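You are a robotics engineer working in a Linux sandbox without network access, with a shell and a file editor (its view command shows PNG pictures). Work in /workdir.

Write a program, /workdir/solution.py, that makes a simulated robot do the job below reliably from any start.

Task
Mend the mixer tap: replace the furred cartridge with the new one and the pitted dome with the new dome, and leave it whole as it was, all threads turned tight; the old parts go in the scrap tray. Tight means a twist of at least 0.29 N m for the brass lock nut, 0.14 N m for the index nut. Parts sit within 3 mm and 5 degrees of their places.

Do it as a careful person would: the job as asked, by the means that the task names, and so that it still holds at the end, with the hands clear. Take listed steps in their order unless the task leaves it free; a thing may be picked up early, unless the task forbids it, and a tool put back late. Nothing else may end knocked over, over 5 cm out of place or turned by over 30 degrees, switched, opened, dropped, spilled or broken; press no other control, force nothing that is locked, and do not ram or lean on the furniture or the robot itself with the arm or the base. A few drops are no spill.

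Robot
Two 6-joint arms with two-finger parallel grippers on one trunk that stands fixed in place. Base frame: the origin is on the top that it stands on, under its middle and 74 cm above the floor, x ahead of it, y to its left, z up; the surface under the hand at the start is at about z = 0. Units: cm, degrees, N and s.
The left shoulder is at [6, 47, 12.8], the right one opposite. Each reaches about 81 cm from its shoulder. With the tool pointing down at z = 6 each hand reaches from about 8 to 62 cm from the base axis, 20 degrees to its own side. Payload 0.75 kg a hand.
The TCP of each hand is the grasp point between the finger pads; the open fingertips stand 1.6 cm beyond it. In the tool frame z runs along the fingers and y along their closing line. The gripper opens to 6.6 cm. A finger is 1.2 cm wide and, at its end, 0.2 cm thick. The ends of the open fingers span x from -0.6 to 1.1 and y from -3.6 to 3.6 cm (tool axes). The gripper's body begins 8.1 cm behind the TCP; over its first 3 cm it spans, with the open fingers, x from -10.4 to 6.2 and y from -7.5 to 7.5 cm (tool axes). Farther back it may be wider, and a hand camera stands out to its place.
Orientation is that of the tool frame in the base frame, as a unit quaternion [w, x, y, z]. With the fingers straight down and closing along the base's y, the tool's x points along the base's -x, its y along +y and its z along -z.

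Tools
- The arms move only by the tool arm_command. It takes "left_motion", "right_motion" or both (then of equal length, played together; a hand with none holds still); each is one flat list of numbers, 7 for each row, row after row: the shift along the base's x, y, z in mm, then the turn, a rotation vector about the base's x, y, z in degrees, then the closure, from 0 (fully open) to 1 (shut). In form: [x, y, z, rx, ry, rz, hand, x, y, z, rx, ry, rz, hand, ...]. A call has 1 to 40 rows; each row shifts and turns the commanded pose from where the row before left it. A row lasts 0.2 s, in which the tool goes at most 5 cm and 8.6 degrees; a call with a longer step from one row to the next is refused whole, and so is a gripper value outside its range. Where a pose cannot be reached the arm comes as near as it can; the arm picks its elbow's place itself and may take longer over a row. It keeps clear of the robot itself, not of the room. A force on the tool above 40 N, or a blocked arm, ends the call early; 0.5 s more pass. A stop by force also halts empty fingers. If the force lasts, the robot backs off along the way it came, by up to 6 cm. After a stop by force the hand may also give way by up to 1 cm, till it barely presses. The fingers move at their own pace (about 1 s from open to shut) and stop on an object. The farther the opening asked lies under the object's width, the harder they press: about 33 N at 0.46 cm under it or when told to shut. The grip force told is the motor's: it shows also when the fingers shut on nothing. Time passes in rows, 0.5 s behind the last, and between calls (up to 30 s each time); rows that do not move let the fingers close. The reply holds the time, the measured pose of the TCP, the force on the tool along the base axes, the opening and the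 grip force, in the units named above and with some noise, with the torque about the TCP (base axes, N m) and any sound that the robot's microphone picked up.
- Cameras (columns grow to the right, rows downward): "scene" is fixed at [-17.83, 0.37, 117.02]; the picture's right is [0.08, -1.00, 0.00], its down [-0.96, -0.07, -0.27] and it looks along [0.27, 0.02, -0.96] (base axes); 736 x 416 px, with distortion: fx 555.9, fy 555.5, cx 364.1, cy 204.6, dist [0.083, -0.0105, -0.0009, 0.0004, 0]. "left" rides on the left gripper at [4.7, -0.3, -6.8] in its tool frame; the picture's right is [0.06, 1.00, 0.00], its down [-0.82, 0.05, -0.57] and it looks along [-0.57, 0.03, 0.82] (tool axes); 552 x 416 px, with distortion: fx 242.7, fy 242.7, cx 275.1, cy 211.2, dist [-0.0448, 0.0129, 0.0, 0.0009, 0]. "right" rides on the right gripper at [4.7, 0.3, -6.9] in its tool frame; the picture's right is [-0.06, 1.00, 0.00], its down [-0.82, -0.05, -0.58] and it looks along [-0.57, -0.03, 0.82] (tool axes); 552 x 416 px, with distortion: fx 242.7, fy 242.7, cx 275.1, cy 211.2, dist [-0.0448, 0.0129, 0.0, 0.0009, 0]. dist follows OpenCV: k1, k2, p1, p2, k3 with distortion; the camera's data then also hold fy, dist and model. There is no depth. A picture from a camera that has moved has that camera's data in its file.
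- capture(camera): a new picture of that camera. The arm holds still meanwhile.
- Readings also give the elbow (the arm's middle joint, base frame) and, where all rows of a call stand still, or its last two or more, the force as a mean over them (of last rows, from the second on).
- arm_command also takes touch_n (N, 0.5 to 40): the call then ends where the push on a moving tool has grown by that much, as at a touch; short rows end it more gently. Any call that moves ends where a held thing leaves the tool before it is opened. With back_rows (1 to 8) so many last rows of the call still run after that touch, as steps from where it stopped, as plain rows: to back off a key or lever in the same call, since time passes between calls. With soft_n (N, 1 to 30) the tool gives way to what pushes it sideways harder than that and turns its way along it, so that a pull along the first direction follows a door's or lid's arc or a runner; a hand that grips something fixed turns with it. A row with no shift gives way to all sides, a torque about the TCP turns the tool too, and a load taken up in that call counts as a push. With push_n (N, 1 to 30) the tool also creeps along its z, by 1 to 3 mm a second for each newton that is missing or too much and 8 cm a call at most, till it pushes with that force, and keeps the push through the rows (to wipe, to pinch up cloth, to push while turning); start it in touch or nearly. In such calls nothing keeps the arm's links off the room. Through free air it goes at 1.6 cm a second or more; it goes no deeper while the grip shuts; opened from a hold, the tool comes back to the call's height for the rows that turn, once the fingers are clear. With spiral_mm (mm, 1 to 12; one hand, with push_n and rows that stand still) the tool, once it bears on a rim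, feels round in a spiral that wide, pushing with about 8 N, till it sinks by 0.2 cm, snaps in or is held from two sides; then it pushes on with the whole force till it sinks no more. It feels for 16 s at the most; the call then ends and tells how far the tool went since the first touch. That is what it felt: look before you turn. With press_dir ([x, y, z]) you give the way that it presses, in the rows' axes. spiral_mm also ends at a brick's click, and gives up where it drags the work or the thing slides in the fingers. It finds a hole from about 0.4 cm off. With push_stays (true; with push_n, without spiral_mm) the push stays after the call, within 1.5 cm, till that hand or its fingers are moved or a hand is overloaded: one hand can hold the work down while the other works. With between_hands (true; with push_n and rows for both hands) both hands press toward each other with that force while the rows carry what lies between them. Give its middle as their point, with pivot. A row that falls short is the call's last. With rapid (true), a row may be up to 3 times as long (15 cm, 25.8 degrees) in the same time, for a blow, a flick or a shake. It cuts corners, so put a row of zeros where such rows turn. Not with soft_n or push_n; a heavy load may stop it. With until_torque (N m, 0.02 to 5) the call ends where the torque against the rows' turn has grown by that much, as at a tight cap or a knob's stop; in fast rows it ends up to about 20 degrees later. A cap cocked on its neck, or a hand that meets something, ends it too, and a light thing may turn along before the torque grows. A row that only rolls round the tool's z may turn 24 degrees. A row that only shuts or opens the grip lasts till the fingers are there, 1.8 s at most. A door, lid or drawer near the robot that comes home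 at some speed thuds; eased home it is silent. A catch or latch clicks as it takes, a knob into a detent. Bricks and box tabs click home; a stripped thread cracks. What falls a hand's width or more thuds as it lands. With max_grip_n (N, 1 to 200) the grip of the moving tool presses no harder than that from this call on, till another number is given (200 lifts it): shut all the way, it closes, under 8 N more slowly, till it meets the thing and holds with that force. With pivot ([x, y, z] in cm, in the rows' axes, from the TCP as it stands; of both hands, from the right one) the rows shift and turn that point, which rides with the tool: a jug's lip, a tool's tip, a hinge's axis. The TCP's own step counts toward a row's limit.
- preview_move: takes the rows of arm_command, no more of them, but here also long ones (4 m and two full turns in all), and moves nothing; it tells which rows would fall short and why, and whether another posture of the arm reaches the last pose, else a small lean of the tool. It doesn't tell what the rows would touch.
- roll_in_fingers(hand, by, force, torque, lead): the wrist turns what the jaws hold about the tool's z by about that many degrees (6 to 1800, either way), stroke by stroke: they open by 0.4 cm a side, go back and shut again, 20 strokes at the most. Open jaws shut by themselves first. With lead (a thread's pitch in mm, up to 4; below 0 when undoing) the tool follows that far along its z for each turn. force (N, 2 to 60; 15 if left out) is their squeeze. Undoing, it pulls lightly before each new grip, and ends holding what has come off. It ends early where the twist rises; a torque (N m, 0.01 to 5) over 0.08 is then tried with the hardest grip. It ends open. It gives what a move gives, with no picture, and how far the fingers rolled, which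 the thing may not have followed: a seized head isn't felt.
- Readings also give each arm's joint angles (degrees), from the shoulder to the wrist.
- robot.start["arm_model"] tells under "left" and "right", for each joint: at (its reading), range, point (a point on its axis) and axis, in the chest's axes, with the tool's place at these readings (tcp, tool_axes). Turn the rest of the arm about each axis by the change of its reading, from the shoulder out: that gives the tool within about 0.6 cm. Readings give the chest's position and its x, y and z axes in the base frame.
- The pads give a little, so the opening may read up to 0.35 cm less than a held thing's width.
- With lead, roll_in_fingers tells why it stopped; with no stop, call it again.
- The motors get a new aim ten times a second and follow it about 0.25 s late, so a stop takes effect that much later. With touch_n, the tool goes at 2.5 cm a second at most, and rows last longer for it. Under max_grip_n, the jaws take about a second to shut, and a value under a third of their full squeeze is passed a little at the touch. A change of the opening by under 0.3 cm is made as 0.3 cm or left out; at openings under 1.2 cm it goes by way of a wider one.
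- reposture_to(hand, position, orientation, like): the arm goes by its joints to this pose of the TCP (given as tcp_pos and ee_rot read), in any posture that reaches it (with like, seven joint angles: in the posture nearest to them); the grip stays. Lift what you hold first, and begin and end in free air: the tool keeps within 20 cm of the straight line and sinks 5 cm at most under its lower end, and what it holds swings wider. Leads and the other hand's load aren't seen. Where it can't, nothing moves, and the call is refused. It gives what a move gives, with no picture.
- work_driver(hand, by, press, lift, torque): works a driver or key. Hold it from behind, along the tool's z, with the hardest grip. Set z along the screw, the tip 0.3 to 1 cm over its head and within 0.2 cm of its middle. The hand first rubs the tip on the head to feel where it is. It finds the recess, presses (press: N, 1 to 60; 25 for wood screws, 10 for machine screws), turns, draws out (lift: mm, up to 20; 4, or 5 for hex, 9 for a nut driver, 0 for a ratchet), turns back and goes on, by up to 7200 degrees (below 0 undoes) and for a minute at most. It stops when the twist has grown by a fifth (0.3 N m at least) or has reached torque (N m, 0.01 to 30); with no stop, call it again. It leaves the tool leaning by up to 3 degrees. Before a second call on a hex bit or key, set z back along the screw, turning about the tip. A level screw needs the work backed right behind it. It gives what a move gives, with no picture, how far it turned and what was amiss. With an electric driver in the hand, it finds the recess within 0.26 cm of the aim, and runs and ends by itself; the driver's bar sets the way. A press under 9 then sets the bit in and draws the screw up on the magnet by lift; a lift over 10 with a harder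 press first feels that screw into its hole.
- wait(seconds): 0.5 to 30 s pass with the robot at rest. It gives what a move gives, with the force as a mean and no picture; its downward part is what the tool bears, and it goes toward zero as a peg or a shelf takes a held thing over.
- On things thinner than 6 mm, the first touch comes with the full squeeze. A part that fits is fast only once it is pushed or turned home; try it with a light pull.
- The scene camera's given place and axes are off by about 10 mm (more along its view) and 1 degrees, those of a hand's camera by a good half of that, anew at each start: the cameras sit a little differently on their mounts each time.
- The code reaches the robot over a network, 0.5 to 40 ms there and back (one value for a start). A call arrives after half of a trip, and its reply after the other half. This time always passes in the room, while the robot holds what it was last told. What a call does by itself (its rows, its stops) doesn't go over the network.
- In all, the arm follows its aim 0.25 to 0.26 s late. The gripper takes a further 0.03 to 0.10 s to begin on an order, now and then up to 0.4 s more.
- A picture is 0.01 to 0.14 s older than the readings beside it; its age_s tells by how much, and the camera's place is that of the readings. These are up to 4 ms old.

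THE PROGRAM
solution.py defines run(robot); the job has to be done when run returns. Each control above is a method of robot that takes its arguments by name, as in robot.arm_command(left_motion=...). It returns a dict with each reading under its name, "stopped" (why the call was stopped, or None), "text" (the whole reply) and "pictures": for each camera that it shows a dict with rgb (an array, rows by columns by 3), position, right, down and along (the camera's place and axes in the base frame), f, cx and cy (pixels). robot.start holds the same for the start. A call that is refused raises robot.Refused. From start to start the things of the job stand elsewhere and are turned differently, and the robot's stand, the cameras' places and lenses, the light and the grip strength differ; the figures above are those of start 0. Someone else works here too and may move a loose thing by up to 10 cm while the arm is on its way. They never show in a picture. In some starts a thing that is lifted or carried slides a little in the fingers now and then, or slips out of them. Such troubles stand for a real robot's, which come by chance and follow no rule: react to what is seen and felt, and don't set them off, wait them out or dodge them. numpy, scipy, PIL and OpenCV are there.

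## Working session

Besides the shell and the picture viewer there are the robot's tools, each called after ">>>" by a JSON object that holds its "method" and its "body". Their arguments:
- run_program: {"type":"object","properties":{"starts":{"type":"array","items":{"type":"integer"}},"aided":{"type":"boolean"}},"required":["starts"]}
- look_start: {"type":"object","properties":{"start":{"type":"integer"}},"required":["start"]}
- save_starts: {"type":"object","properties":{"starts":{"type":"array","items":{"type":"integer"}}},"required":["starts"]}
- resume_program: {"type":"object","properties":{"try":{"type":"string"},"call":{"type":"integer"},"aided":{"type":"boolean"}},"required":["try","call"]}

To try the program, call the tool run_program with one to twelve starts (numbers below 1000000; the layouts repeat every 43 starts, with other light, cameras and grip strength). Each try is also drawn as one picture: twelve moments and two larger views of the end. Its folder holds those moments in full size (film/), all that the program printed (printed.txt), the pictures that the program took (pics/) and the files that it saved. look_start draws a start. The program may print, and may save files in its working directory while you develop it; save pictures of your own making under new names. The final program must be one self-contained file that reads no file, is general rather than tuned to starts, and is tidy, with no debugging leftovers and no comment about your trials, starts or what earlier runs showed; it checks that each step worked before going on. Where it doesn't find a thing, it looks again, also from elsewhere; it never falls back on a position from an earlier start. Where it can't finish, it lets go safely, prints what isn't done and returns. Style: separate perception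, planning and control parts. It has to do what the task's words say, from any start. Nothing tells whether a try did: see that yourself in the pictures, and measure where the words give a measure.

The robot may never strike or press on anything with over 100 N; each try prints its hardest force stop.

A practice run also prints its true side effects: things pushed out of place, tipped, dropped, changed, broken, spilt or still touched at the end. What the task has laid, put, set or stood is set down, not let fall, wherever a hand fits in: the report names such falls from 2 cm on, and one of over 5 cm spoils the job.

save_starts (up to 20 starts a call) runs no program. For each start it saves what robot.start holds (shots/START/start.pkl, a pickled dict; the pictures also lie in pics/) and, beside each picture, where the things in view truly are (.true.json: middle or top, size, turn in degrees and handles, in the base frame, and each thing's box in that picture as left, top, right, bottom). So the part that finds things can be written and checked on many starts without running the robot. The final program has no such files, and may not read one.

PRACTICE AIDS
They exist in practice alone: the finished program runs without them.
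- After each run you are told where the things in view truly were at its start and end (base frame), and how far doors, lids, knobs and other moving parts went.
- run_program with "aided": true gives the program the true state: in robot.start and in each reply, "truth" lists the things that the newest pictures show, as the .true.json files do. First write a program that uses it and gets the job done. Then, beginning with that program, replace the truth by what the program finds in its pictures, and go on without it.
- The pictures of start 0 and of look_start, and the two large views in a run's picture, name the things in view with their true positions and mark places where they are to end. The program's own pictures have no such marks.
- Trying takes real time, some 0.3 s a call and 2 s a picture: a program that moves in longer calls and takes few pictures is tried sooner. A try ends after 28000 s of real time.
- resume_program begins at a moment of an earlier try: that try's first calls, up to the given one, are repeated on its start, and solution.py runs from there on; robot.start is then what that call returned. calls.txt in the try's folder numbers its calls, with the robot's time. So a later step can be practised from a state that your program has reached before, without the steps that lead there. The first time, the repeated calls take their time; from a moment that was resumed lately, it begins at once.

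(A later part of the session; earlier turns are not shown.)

>>> {"method": "run_program", "body": {"starts": [1,4,8,13,19,23,27,30,42], "aided": true}}

```text
start 1: the program ran to its end; ended at 1233 s after 1162 calls; force stops 0; side effects: none; picture: runs/033_start1/film.png
truly, at the start (base frame, cm): new cartridge middle [30.6, 12.4, 5.0], turned 169.0 degrees; new dome middle [37.1, -9.6, 2.2], turned -168.0 degrees; tap lever middle [22.3, 3.0, 19.0], turned -150.0 degrees; index nut middle [24.0, 0.0, 20.5], turned -150.0 degrees; pitted dome middle [24.0, 0.0, 15.1], turned -150.0 degrees; mixer scrap top [25.5, -28.1, 0.4], turned -77.0 degrees; tap leaflet middle [40.4, 41.1, 13.3], turned -85.0 degrees; scrap tray middle [25.5, -28.1, 1.3], turned -77.0 degrees; large float middle [5.0, -24.0, 1.3], turned -79.0 degrees
truly, at the end (base frame, cm): new cartridge middle [24.0, 0.0, 15.6], turned -176.0 degrees; new dome middle [24.0, -0.1, 15.1], turned -163.0 degrees; brass lock nut middle [24.0, 0.0, 14.7], turned -54.0 degrees; tap lever middle [22.2, 2.9, 19.0], turned -149.0 degrees; index nut middle [24.0, 0.0, 20.5], turned 52.0 degrees; furred cartridge middle [27.7, -24.3, 5.4], turned -157.0 degrees; pitted dome middle [23.8, -30.7, 2.6], turned 114.0 degrees; mixer scrap top [25.5, -28.1, 0.4], turned -77.0 degrees; tap leaflet middle [40.4, 41.1, 13.3], turned -85.0 degrees; scrap tray middle [25.5, -28.1, 1.3], turned -77.0 degrees; easing oil cap middle [66.0, -58.0, 15.2], turned -103.0 degrees
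The part left the fingers; trying again.
The lock nut is tightened to about 0.47 N m.
The index nut is tightened to about 0.24 N m.
The tap is mended.

start 4: the program ran to its end; ended at 1182 s after 1135 calls; force stops 0; side effects: none; picture: runs/033_start4/film.png
truly, at the start (base frame, cm): new cartridge middle [51.4, -23.1, 5.0], turned -119.0 degrees; new dome middle [10.9, -18.7, 2.2], turned -50.0 degrees; tap lever middle [27.3, -2.0, 19.0], turned -150.0 degrees; index nut middle [29.0, -5.0, 20.5], turned -150.0 degrees; pitted dome middle [29.0, -5.0, 15.1], turned -150.0 degrees; mixer scrap top [24.8, -37.7, 0.4], turned -87.0 degrees; tap leaflet middle [41.5, 27.5, 13.3], turned -83.0 degrees; scrap tray middle [24.8, -37.7, 1.3], turned -87.0 degrees; large float middle [10.0, -29.0, 1.3], turned -79.0 degrees
truly, at the end (base frame, cm): new dome middle [29.1, -5.0, 15.1], turned -64.0 degrees; tap lever middle [27.3, -2.0, 19.0], turned -150.0 degrees; index nut middle [29.0, -5.0, 20.5], turned 50.0 degrees; furred cartridge middle [27.7, -34.6, 5.4], turned -169.0 degrees; pitted dome middle [22.9, -40.2, 2.6], turned -167.0 degrees; mixer scrap top [24.8, -37.7, 0.4], turned -87.0 degrees; tap leaflet middle [41.5, 27.5, 13.3], turned -83.0 degrees; scrap tray middle [24.8, -37.7, 1.3], turned -87.0 degrees; large float middle [10.0, -29.0, 1.3], turned -79.0 degrees
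The part left the fingers; trying again.
The lock nut is tightened to about 0.47 N m.
The lever is not where it was; trying again.
The index nut is tightened to about 0.27 N m.
The tap is mended.

start 8: the program ran to its end; ended at 1157 s after 1092 calls; force stops 0; side effects: none; picture: runs/033_start8/film.png
truly, at the start (base frame, cm): new cartridge middle [27.8, -16.5, 5.0], turned 59.0 degrees; new dome middle [16.4, -16.8, 2.2], turned -107.0 degrees; tap lever middle [22.3, -2.0, 19.0], turned -150.0 degrees; index nut middle [24.0, -5.0, 20.5], turned -150.0 degrees; pitted dome middle [24.0, -5.0, 15.1], turned -150.0 degrees; mixer scrap top [32.2, -35.4, 0.4], turned -73.0 degrees; tap leaflet middle [48.2, 34.5, 13.3], turned -86.0 degrees; scrap tray middle [32.2, -35.4, 1.3], turned -73.0 degrees; large float middle [5.0, -29.0, 1.3], turned -79.0 degrees
truly, at the end (base frame, cm): new dome middle [23.9, -5.1, 15.1], turned 102.0 degrees; tap lever middle [22.2, -2.1, 19.0], turned -149.0 degrees; index nut middle [24.0, -5.0, 20.5], turned 53.0 degrees; furred cartridge middle [28.4, -33.1, 5.4], turned 174.0 degrees; pitted dome middle [35.1, -36.4, 2.6], turned -156.0 degrees; mixer scrap top [32.2, -35.4, 0.4], turned -73.0 degrees; tap leaflet middle [48.2, 34.5, 13.3], turned -86.0 degrees; scrap tray middle [32.2, -35.4, 1.3], turned -73.0 degrees; easing oil cap middle [66.0, -63.0, 15.2], turned -103.0 degrees
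The lock nut is tightened to about 0.53 N m.
The index nut is tightened to about 0.24 N m.
The tap is mended.

start 13: the program ran to its end; ended at 1618 s after 1564 calls; force stops 3, the hardest at 41 N; side effects: none; picture: runs/033_start13/film.png
truly, at the start (base frame, cm): new cartridge middle [32.0, 10.9, 5.0], turned 52.0 degrees; new dome middle [18.8, -0.1, 2.2], turned -117.0 degrees; tap lever middle [32.3, -2.0, 19.0], turned -150.0 degrees; index nut middle [34.0, -5.0, 20.5], turned -150.0 degrees; pitted dome middle [34.0, -5.0, 15.1], turned -150.0 degrees; mixer scrap top [40.9, -22.5, 0.4], turned -82.0 degrees; scrap tray middle [40.9, -22.5, 1.3], turned -82.0 degrees; tap leaflet middle [52.3, 33.4, 13.3], turned -110.0 degrees; large float middle [15.0, -29.0, 1.3], turned -79.0 degrees
truly, at the end (base frame, cm): new cartridge middle [34.0, -5.0, 15.6], turned -11.0 degrees; new dome middle [34.1, -5.0, 15.1], turned 137.0 degrees; tap lever middle [32.3, -2.1, 19.0], turned -150.0 degrees; index nut middle [34.0, -5.0, 20.5], turned 56.0 degrees; furred cartridge middle [37.3, -19.7, 5.4], turned 168.0 degrees; pitted dome middle [43.2, -24.2, 2.6], turned -162.0 degrees; mixer scrap top [40.9, -22.5, 0.4], turned -82.0 degrees; tap leaflet middle [52.3, 33.4, 13.3], turned -110.0 degrees; large float middle [15.0, -29.0, 1.3], turned -79.0 degrees
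The new cartridge doesn't go onto the tap; trying again.
The lock nut is tightened to about 0.63 N m.
The index nut is tightened to about 0.24 N m.
The tap is mended.

start 19: the program ran to its end; ended at 1171 s after 1112 calls; force stops 0; side effects: none; picture: runs/033_start19/film.png
truly, at the start (base frame, cm): new cartridge middle [9.6, -11.4, 5.0], turned 46.0 degrees; new dome middle [14.4, -0.7, 2.2], turned 162.0 degrees; tap lever middle [22.3, 3.0, 19.0], turned -150.0 degrees; index nut middle [24.0, 0.0, 20.5], turned -150.0 degrees; pitted dome middle [24.0, 0.0, 15.1], turned -150.0 degrees; mixer scrap top [20.6, -29.3, 0.4], turned 29.0 degrees; tap leaflet middle [42.1, 39.7, 13.3], turned -76.0 degrees; scrap tray middle [20.6, -29.3, 1.3], turned 29.0 degrees; large float middle [5.0, -24.0, 1.3], turned -79.0 degrees
truly, at the end (base frame, cm): new dome middle [24.1, 0.0, 15.1], turned -152.0 degrees; tap lever middle [22.2, 2.9, 19.0], turned -149.0 degrees; index nut middle [24.0, 0.0, 20.5], turned 53.0 degrees; furred cartridge middle [21.8, -25.0, 5.4], turned -144.0 degrees; pitted dome middle [19.8, -32.2, 2.6], turned 126.0 degrees; mixer scrap top [20.6, -29.3, 0.4], turned 29.0 degrees; tap leaflet middle [42.1, 39.7, 13.3], turned -76.0 degrees; scrap tray middle [20.6, -29.3, 1.3], turned 29.0 degrees; easing oil cap middle [66.0, -58.0, 15.2], turned -103.0 degrees
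The lock nut is tightened to about 0.56 N m.
The index nut is tightened to about 0.26 N m.
The tap is mended.

start 23: the program ran to its end; ended at 1205 s after 1129 calls; force stops 0; side effects: none; picture: runs/033_start23/film.png
truly, at the start (base frame, cm): new cartridge middle [29.8, -6.6, 5.0], turned -49.0 degrees; new dome middle [13.4, 13.9, 2.2], turned 172.0 degrees; tap lever middle [17.3, 3.0, 19.0], turned -150.0 degrees; index nut middle [19.0, 0.0, 20.5], turned -150.0 degrees; pitted dome middle [19.0, 0.0, 15.1], turned -150.0 degrees; mixer scrap top [26.6, -19.9, 0.4], turned -115.0 degrees; scrap tray middle [26.6, -19.9, 1.3], turned -115.0 degrees; tap leaflet middle [43.9, 36.0, 13.3], turned -109.0 degrees; large float middle [0.0, -24.0, 1.3], turned -79.0 degrees
truly, at the end (base frame, cm): new cartridge middle [19.0, 0.0, 15.6], turned -33.0 degrees; new dome middle [19.0, 0.1, 15.1], turned -176.0 degrees; brass lock nut middle [19.0, 0.0, 14.7], turned -59.0 degrees; tap lever middle [17.3, 3.0, 19.0], turned -151.0 degrees; index nut middle [19.0, 0.0, 20.5], turned 58.0 degrees; furred cartridge middle [25.2, -15.3, 5.4], turned -119.0 degrees; pitted dome middle [27.5, -22.4, 2.6], turned 151.0 degrees; mixer scrap top [26.6, -19.9, 0.4], turned -115.0 degrees; tap leaflet middle [43.9, 36.0, 13.3], turned -109.0 degrees; easing oil cap middle [61.0, -58.0, 15.2], turned -103.0 degrees; tap grease lid middle [59.0, -45.0, 4.2], turned -86.0 degrees; easing oil can middle [61.0, -58.0, 8.0], turned -103.0 degrees
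The lock nut is tightened to about 0.59 N m.
The index nut is tightened to about 0.23 N m.
The tap is mended.

start 27: the program ran to its end; ended at 1112 s after 1033 calls; force stops 0; side effects: none; picture: runs/033_start27/film.png
truly, at the start (base frame, cm): new cartridge middle [9.4, -1.5, 5.0], turned -40.0 degrees; new dome middle [35.0, -2.3, 2.2], turned -8.0 degrees; tap lever middle [17.3, -2.0, 19.0], turned -150.0 degrees; index nut middle [19.0, -5.0, 20.5], turned -150.0 degrees; pitted dome middle [19.0, -5.0, 15.1], turned -150.0 degrees; mixer scrap top [21.9, -27.0, 0.4], turned -120.0 degrees; scrap tray middle [21.9, -27.0, 1.3], turned -120.0 degrees; tap leaflet middle [49.7, 26.3, 13.3], turned -91.0 degrees; large float middle [0.0, -29.0, 1.3], turned -79.0 degrees
truly, at the end (base frame, cm): new dome middle [19.0, -5.0, 15.1], turned 66.0 degrees; tap lever middle [17.4, -2.0, 19.0], turned -152.0 degrees; index nut middle [19.0, -5.0, 20.5], turned 50.0 degrees; furred cartridge middle [20.7, -22.7, 5.4], turned -118.0 degrees; pitted dome middle [22.7, -30.0, 2.6], turned 153.0 degrees; mixer scrap top [21.9, -27.0, 0.4], turned -120.0 degrees; tap leaflet middle [49.7, 26.3, 13.3], turned -91.0 degrees; easing oil cap middle [61.0, -63.0, 15.2], turned -103.0 degrees; scrap tray middle [21.9, -27.0, 1.3], turned -120.0 degrees; tap grease lid middle [59.0, -50.0, 4.2], turned -86.0 degrees
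The lock nut is tightened to about 0.50 N m.
The part left the fingers; trying again.
The index nut is tightened to about 0.32 N m.
The tap is mended.

start 30: the program ran to its end; ended at 1148 s after 1051 calls; force stops 0; side effects: none; picture: runs/033_start30/film.png
truly, at the start (base frame, cm): new cartridge middle [19.9, -14.3, 5.0], turned 93.0 degrees; new dome middle [5.6, -13.8, 2.2], turned 48.0 degrees; tap lever middle [22.3, -2.0, 19.0], turned -150.0 degrees; index nut middle [24.0, -5.0, 20.5], turned -150.0 degrees; pitted dome middle [24.0, -5.0, 15.1], turned -150.0 degrees; mixer scrap top [37.9, -22.0, 0.4], turned 127.0 degrees; tap leaflet middle [39.1, 26.1, 13.3], turned -89.0 degrees; scrap tray middle [37.9, -22.0, 1.3], turned 127.0 degrees; large float middle [5.0, -29.0, 1.3], turned -79.0 degrees
truly, at the end (base frame, cm): new dome middle [24.0, -4.9, 15.1], turned 32.0 degrees; tap lever middle [22.4, -2.0, 19.0], turned -152.0 degrees; index nut middle [24.0, -5.0, 20.5], turned 40.0 degrees; furred cartridge middle [33.4, -21.3, 5.4], turned -172.0 degrees; pitted dome middle [40.8, -22.5, 2.6], turned -142.0 degrees; mixer scrap top [37.9, -22.0, 0.4], turned 127.0 degrees; tap leaflet middle [39.1, 26.1, 13.3], turned -89.0 degrees; easing oil cap middle [66.0, -63.0, 15.2], turned -103.0 degrees; scrap tray middle [37.9, -22.0, 1.3], turned 127.0 degrees
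The lock nut is tightened to about 0.51 N m.
The index nut is tightened to about 0.24 N m.
The tap is mended.

start 42: the program ran to its end; ended at 1136 s after 1076 calls; force stops 0; side effects: none; picture: runs/033_start42/film.png
truly, at the start (base frame, cm): new cartridge middle [11.8, 0.5, 5.0], turned -14.0 degrees; new dome middle [0.6, -12.0, 2.2], turned -42.0 degrees; tap lever middle [17.3, 3.0, 19.0], turned -150.0 degrees; index nut middle [19.0, 0.0, 20.5], turned -150.0 degrees; pitted dome middle [19.0, 0.0, 15.1], turned -150.0 degrees; mixer scrap top [18.9, -28.3, 0.4], turned 113.0 degrees; tap leaflet middle [35.1, 40.5, 13.3], turned -70.0 degrees; scrap tray middle [18.9, -28.3, 1.3], turned 113.0 degrees; large float middle [0.0, -24.0, 1.3], turned -79.0 degrees
truly, at the end (base frame, cm): new dome middle [19.0, 0.1, 15.1], turned 153.0 degrees; tap lever middle [17.3, 3.0, 19.0], turned -150.0 degrees; index nut middle [19.0, 0.0, 20.5], turned 53.0 degrees; furred cartridge middle [20.7, -24.0, 5.4], turned -165.0 degrees; pitted dome middle [17.8, -31.0, 2.6], turned -165.0 degrees; mixer scrap top [18.9, -28.3, 0.4], turned 113.0 degrees; tap leaflet middle [35.1, 40.5, 13.3], turned -70.0 degrees; easing oil cap middle [61.0, -58.0, 15.2], turned -103.0 degrees; scrap tray middle [18.9, -28.3, 1.3], turned 113.0 degrees; tap grease lid middle [59.0, -45.0, 4.2], turned -86.0 degrees; easing oil can middle [61.0, -58.0, 8.0], turned -103.0 degrees; tap grease tub middle [59.0, -45.0, 2.4], turned -86.0 degrees
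The lock nut is tightened to about 0.69 N m.
The index nut is tightened to about 0.24 N m.
The tap is mended.
```

```bash
cd /workdir/dev && for s in 1 4 27; do echo "=== $s"; grep -B5 -A8 'left the fingers' ../runs/033_start$s/log.txt | cut -c1-210; done
```

```text
=== 1
 136    close 30.00 -> 2.30
 139    slide [24.3  -0.2  23.12]/y-49/t1 9.00 -> 1.08 p [24.3  -0.19 22.05] F [ -6.1 -16.  -22. ]
 152    close 30.00 -> 2.30
 157    slide [24.27 -0.2  22.97]/y-49/t0 9.00 -> 1.08 p [24.28 -0.21 21.9 ] F [ -3.3  -9.1 -17.6]
 171    TEXT arm_command ['stopped in row 2 (right hand): the held thing left the tool; the commanded pose is now the measured one']
 171    !! TROUBLE in slide the part left the fingers p [24.35 -0.29 25.15] w 0.0
 171  > free_hand
 174  > detach index nut
 174   > grip_on_tap index nut -48.86
 179    see_on_tap index nut 3.00 -> [24.28 -0.17 19.93]/120 s0.73 TRUE [24.  0. 20.] tilt 0 err [-0.    0.02 -0.07]
 188    slide [24.28 -0.2  21.7 ]/y-49/t0 4.00 -> -0.27 p [24.35 -0.16 21.43] F [-0.9 -1.5  0.9]
 190    close 30.00 -> 2.28
 190   > unscrew index nut [0.08, 4.50, 0.14]
 191    slide [24.28 -0.2  22.62]/y-49/t0 9.00 -> 1.10 p [24.29 -0.2  21.52] F [ -6.5 -13.7 -15.3]
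=== 4
  84    slide [28.89 -5.24 22.65]/y-56/t0 9.00 -> 1.09 p [28.91 -5.25 21.57] F [ -3.9  -7.6 -19.1]
 100    close 30.00 -> 2.24
 107    slide [28.93 -5.3  22.64]/y-56/t1 9.00 -> 1.08 p [28.94 -5.31 21.57] F [ -0.4   1.2 -14.5]
 123    close 30.00 -> 2.27
 135    TEXT arm_command ['stopped in row 2 (right hand): the held thing left the tool; the commanded pose is now the measured one']
 135    !! TROUBLE in slide the part left the fingers p [28.79 -5.25 25.39] w 0.0
 135  > free_hand
 138  > detach index nut
 138   > grip_on_tap index nut -56.22
 143    see_on_tap index nut 3.00 -> [28.9  -5.17 19.85]/120 s0.76 TRUE [29.  -5.  19.8] tilt 0 err [-0.    0.03  0.05]
 149    slide [28.9 -5.2 21.7]/y-56/t0 4.00 -> -0.19 p [28.84 -5.18 21.51] F [ 5.1 10.8  2.8]
 150    close 30.00 -> 2.24
 150   > unscrew index nut [0.08, 4.50, 0.14]
 156    slide [28.85 -5.17 22.61]/y-56/t0 9.00 -> 1.08 p [28.87 -5.17 21.53] F [ -4.3  -8.  -18.1]
=== 27
 760       find 64 lever [[ 40.06 -26.95  -0.05]/31 s0.50]
 760    measure lever [ 40.21 -26.96   0.02]/31 3.00 0.80 -> [ 40.06 -26.95  -0.05]/31 TRUE [ 40.04 -26.98   0.  ] tilt 0 err [-0.05  0.12 -0.05]
 769    slide [ 40.06 -26.95   1.95]/y31/t0 4.00 -> -0.15 p [ 39.92 -26.98   1.8 ] F [0.1 1.2 2.6]
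 771    close 30.00 -> 4.34
 772   TEXT arm_command ['stopped in row 7 (right hand): the held thing left the tool; the commanded pose is now the measured one']
 772   !! TROUBLE in pick the part left the fingers p [ 40.05 -27.05   4.83] w 0.0
 772  > free_hand
 777  > pick lever
 777   > locate lever
 780       find 65 lever [[ 39.97 -27.19  -0.05]/32 s0.52, [ 45.72 -22.43  -0.01]/-135 s0.16, [ 42.42 -24.51  -0.03]/-122 s0.12]
 780   plan_pick right lever [ 39.97 -27.19  -0.05]/32 -> [ 39.97 -27.19   1.95]/y32/t0 room 4.1
 780   > grip lever [ 39.97 -27.19  -0.05]/32 [ 39.97 -27.19   1.95]/y32/t0
 785       find 66 lever [[ 39.79 -27.17  -0.05]/32 s0.51]
 785    measure lever [ 39.97 -27.19  -0.05]/32 3.00 0.80 -> [ 39.79 -27.17  -0.05]/32 TRUE [ 39.67 -27.13   0.  ] tilt 0 err [ 0.05  0.05 -0.05]
```

```bash
cd /workdir/dev && sed -n '/install new cartridge/,/install lock nut/p' ../runs/033_start13/log.txt | grep -v '  find' | cut -c1-200 | awk 'NR<42 || NR>66' | head -75
```

```text
 530 > install new cartridge
 530  > pick new cartridge
 530   > locate new cartridge
 535   plan_pick right new cartridge [31.56 12.11 -0.09]/-0 -> [31.56 12.11  5.41]/y75/t30 room -0.5
 535   plan_pick left new cartridge [31.56 12.11 -0.09]/-0 -> [31.56 12.11  5.41]/y-60/t30 room 1.8
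 542   fit_fingers . 6.60 -> 0.97
 542   > calibrate [34.12 -3.81  0.  ]/2 0.30 shape 0.00
 557    fit_tap [., ., .] shape 0.00 -> None [1, 1, 1, 1] q 3 [ 0.66  0.24 -1.43 -0.49  0.82 -2.2  -0.24 -0.5   0.08  0.29  0.25 -0.46] [34.17 -3.96  1.71]
 557    fit_tap [., ., .] shape 0.00 -> None [3, 3, 3, 2] q 11 [-0.17  0.56 -0.95  0.68 -0.88 -2.45 -0.23 -0.48  0.09  0.19  0.16 -0.47] [34.38 -4.67 -0.27]
 557    fit_tap [., ., .] shape 0.00 -> None [3, 3, 3, 2] q 11 [-0.32  0.55 -0.85  0.83 -1.09 -2.53 -0.23 -0.48  0.09  0.19  0.14 -0.47] [34.4  -4.79 -0.3 ]
 577    fit_tap [., ., .] shape 0.00 1.50 9 -> None [3, 3, 3, 2, 4, 1, 2, 3, 4, 3] q 25 [-0.75  0.28 -0.4   1.29 -1.68 -2.75 -0.23 -0.48  0.09  0.21  0.12 -0.46] [34.44 -5.05 -0.46]
 577    fit_tap [., ., .] shape 0.00 0.80 3 -> None [3, 3, 3, 2, 4, 1, 2, 3, 4, 3] q 27 [-0.81  0.27 -0.39  1.36 -1.7  -2.71 -0.24 -0.48  0.1   0.22  0.12 -0.45] [34.45 -5.08 -0.56]
 577   > locate new cartridge
 581   plan_pick left new cartridge [32.54 10.93 -0.01]/0 -> [32.54 10.93  5.49]/y-75/t30 room 1.4
 581   > grip new cartridge [32.54 10.93 -0.01]/0 [32.54 10.93  5.49]/y-75/t30
 586    measure new cartridge [32.54 10.93 -0.01]/0 3.00 0.80 -> [32.46 10.84 -0.02]/0 TRUE [32.  10.9  0. ] tilt 0 err [ 0.01  0.02 -0.02]
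 599    slide [32.46 10.84  5.48]/y-75/t30 4.00 -> -0.02 p [32.4  10.82  5.46] F [-1.2 -0.4  2.6]
 602    close 30.00 -> 3.33
 605   inspect -> None new cartridge hold [ 2.7  -0.01  4.72] pitch 29.8 s0.72 TRUE [32.  11.1  3.6] tilt 0 err [ 0.07 -0.03 -0.04]
 605  > mount new cartridge
 605   > lower_onto_tap . [13.90, 10.60, 27.00]
 610    inspect -> None new cartridge hold [ 2.72 -0.    4.73] pitch 30.0 s0.78 TRUE [34.  -4.9 15.4] tilt 1 err [-0.04 -0.02 -0.02]
 622    slide [34.45 -5.09 18.55]/y-75/t30 6.00 -> 0.27 p [34.43 -5.07 18.82] F [-0.5 -1.2  6.7]
 641    slide [34.45 -5.09 15.55]/y-75/t30 27.00 -> 2.15 p [34.18 -4.19 17.7 ] F [  4.2 -11.5  31.9]
 650    slide [34.45 -5.09 19.85]/y-75/t30 25.00 -> -1.94 p [34.9  -6.18 21.79] F [ 0.3 -1.3 -1.4]
 652    inspect -> None new cartridge hold [ 2.4  -0.07  4.31] pitch 33.6 s0.56 TRUE [34.7 -6.6 17.3] tilt 6 err [-0.02 -0.18  0.29]
 660    settle failed [0.11 0.09 0.17]
 666    slide [34.51 -5.01 18.03]/y-75/t30 6.00 -> 0.69 p [34.34 -4.94 18.72] F [ 0.7 -3.   9.9]
 668    slide [34.51 -5.01 19.33]/y-75/t30 25.00 -> -0.22 p [34.47 -5.14 19.55] F [-0.3  1.2 -0.3]
 670    inspect -> None new cartridge hold [ 2.43 -0.08  4.41] pitch 35.6 s0.62 TRUE [34.3 -5.6 14.2] tilt 12 err [-0.28  0.35  0.33]
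 678    settle failed [ 0.02  0.08 -0.07]
 687    slide [34.65 -4.98 18.14]/y-75/t30 6.00 -> 0.44 p [34.43 -5.22 18.58] F [  6.7 -14.1  12.9]
 700    TEXT arm_command ['stopped in row 2 (left hand): the force on the tool passed its limit at 41 N (the readings are from after the stop); the commanded pose is now the measured one']
 701    slide [34.5  -4.98 15.14]/y-75/t30 27.00 -> 3.57 p [34.11 -4.11 18.71] F [  9.1 -17.2  32.7]
 702    slide [34.65 -4.98 19.44]/y-75/t30 25.00 -> -0.35 p [34.81 -5.17 19.79] F [-2.6  2.3 -2. ]
 704    inspect -> None new cartridge hold [ 1.99 -0.    4.47] pitch 30.8 s0.72 TRUE [34.5 -5.4 14.9] tilt 4 err [ 0.05 -0.31  0.06]
 718    slide [34.32 -4.45 17.97]/y-75/t30 6.00 -> 0.27 p [34.27 -4.55 18.24] F [ 4.6 -9.7 10.7]
 737    slide [34.32 -4.6  14.97]/y-75/t30 27.00 -> 2.28 p [34.04 -3.7  17.25] F [  8.3 -17.8  31.4]
 744    slide [34.32 -4.45 19.27]/y-75/t30 25.00 -> -1.68 p [34.66 -5.24 20.95] F [ 0.7 -2.  -1.2]
 746    inspect -> None new cartridge hold [1.45 0.04 4.32] pitch 34.2 s0.61 TRUE [34.6 -6.3 16.8] tilt 4 err [ 0.11 -0.15  0.1 ]
 756    slide [34.03 -4.23 17.57]/y-75/t30 6.00 -> 0.59 p [34.12 -4.21 18.16] F [ 4.5 -6.4 10.1]
 921    slide [34.06 -4.48 18.64]/y-75/t30 25.00 -> -2.09 p [34.46 -5.28 20.74] F [ 0.5 -0.7 -3.5]
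 923    inspect -> None new cartridge hold [1.08 0.04 4.32] pitch 32.6 s0.64 TRUE [34.4 -6.3 16.6] tilt 3 err [ 0.11 -0.36 -0.04]
 941    slide [34.24 -4.18 17.38]/y-75/t30 6.00 -> 0.46 p [34.14 -4.17 17.84] F [  5.  -10.   12.9]
 953    slide [34.09 -3.92 14.38]/y-75/t30 27.00 -> 3.62 p [33.72 -3.07 18.01] F [  6.3 -10.   32.8]
 955    slide [34.24 -4.18 18.68]/y-75/t30 25.00 -> -0.27 p [34.38 -4.39 18.96] F [ 1.3 -1.   0. ]
 957    inspect -> None new cartridge hold [1.06 0.04 4.14] pitch 28.4 s0.76 TRUE [34.3 -5.2 14.8] tilt 3 err [ 0.03 -0.31  0.08]
 957    !! TROUBLE in lower_onto_tap the new cartridge doesn't go onto the tap p [34.41 -4.43 18.98] w 3.37
 957  > free_hand
 957   > park
 962    > set_down [23. 18.  0.] .
 966     inspect -> None new cartridge hold [1.03 0.03 4.14] pitch 27.8 s0.66 TRUE [22.4 18.2  3.4] tilt 0 err [ 0.14 -0.05  0.05]
 974     slide [22.44 18.91  3.13]/y-60/t28 3.00 -> 1.02 p [22.45 18.88  4.15] F [-3.   3.   7.9]
 979     measure new cartridge [23.01 17.96  0.  ]/15 2.00 0.80 -> [22.95 17.96 -0.02]/15 TRUE [22.4 18.   0. ] tilt 0 err [ 0.1   0.03 -0.02]
 981  > pick new cartridge
 983   > locate new cartridge
 987   plan_pick right new cartridge [21.78 18.97 -0.11]/0 -> [21.78 18.97  5.39]/y90/t40 room 2.7
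 987   > grip new cartridge [21.78 18.97 -0.11]/0 [21.78 18.97  5.39]/y90/t40
 992    measure new cartridge [21.78 18.97 -0.11]/0 3.00 0.80 -> [21.79 18.83 -0.15]/-0 TRUE [22.4 18.   0. ] tilt 0 err [-0.73 -0.36 -0.15]
1000    slide [21.79 18.83  5.35]/y90/t40 4.00 -> -0.01 p [21.88 18.81  5.35] F [0.2 1.2 3.1]
1002    close 30.00 -> 3.37
1005   inspect -> None new cartridge hold [ 3.49 -0.01  4.14] pitch 39.8 s0.79 TRUE [22.4 18.   4. ] tilt 0 err [-0.65 -0.28 -0.12]
1005  > mount new cartridge
1005   > lower_onto_tap . [13.90, 10.60, 27.00]
1011    inspect -> None new cartridge hold [ 3.51 -0.01  4.13] pitch 39.9 s0.79 TRUE [33.9 -5.  15.8] tilt 1 err [-0.08  0.02 -0.09]
1024    slide [34.16 -3.79 18.52]/y15/t40 6.00 -> 0.33 p [34.11 -3.81 18.85] F [ 0.2  1.6 11.7]
1045    slide [34.16 -3.79 15.52]/y15/t40 27.00 -> 0.51 p [34.1  -4.02 16.03] F [ 5.5  9.  35.4]
1047   > check_seat new cartridge
1051    see_on_tap new cartridge 1.50 -> [34.1  -3.9  10.52]/122 s0.54 TRUE [33.9 -5.1 10.6] tilt 2 err [ 0.09  0.01 -0.08]
1051 > install lock nut
```

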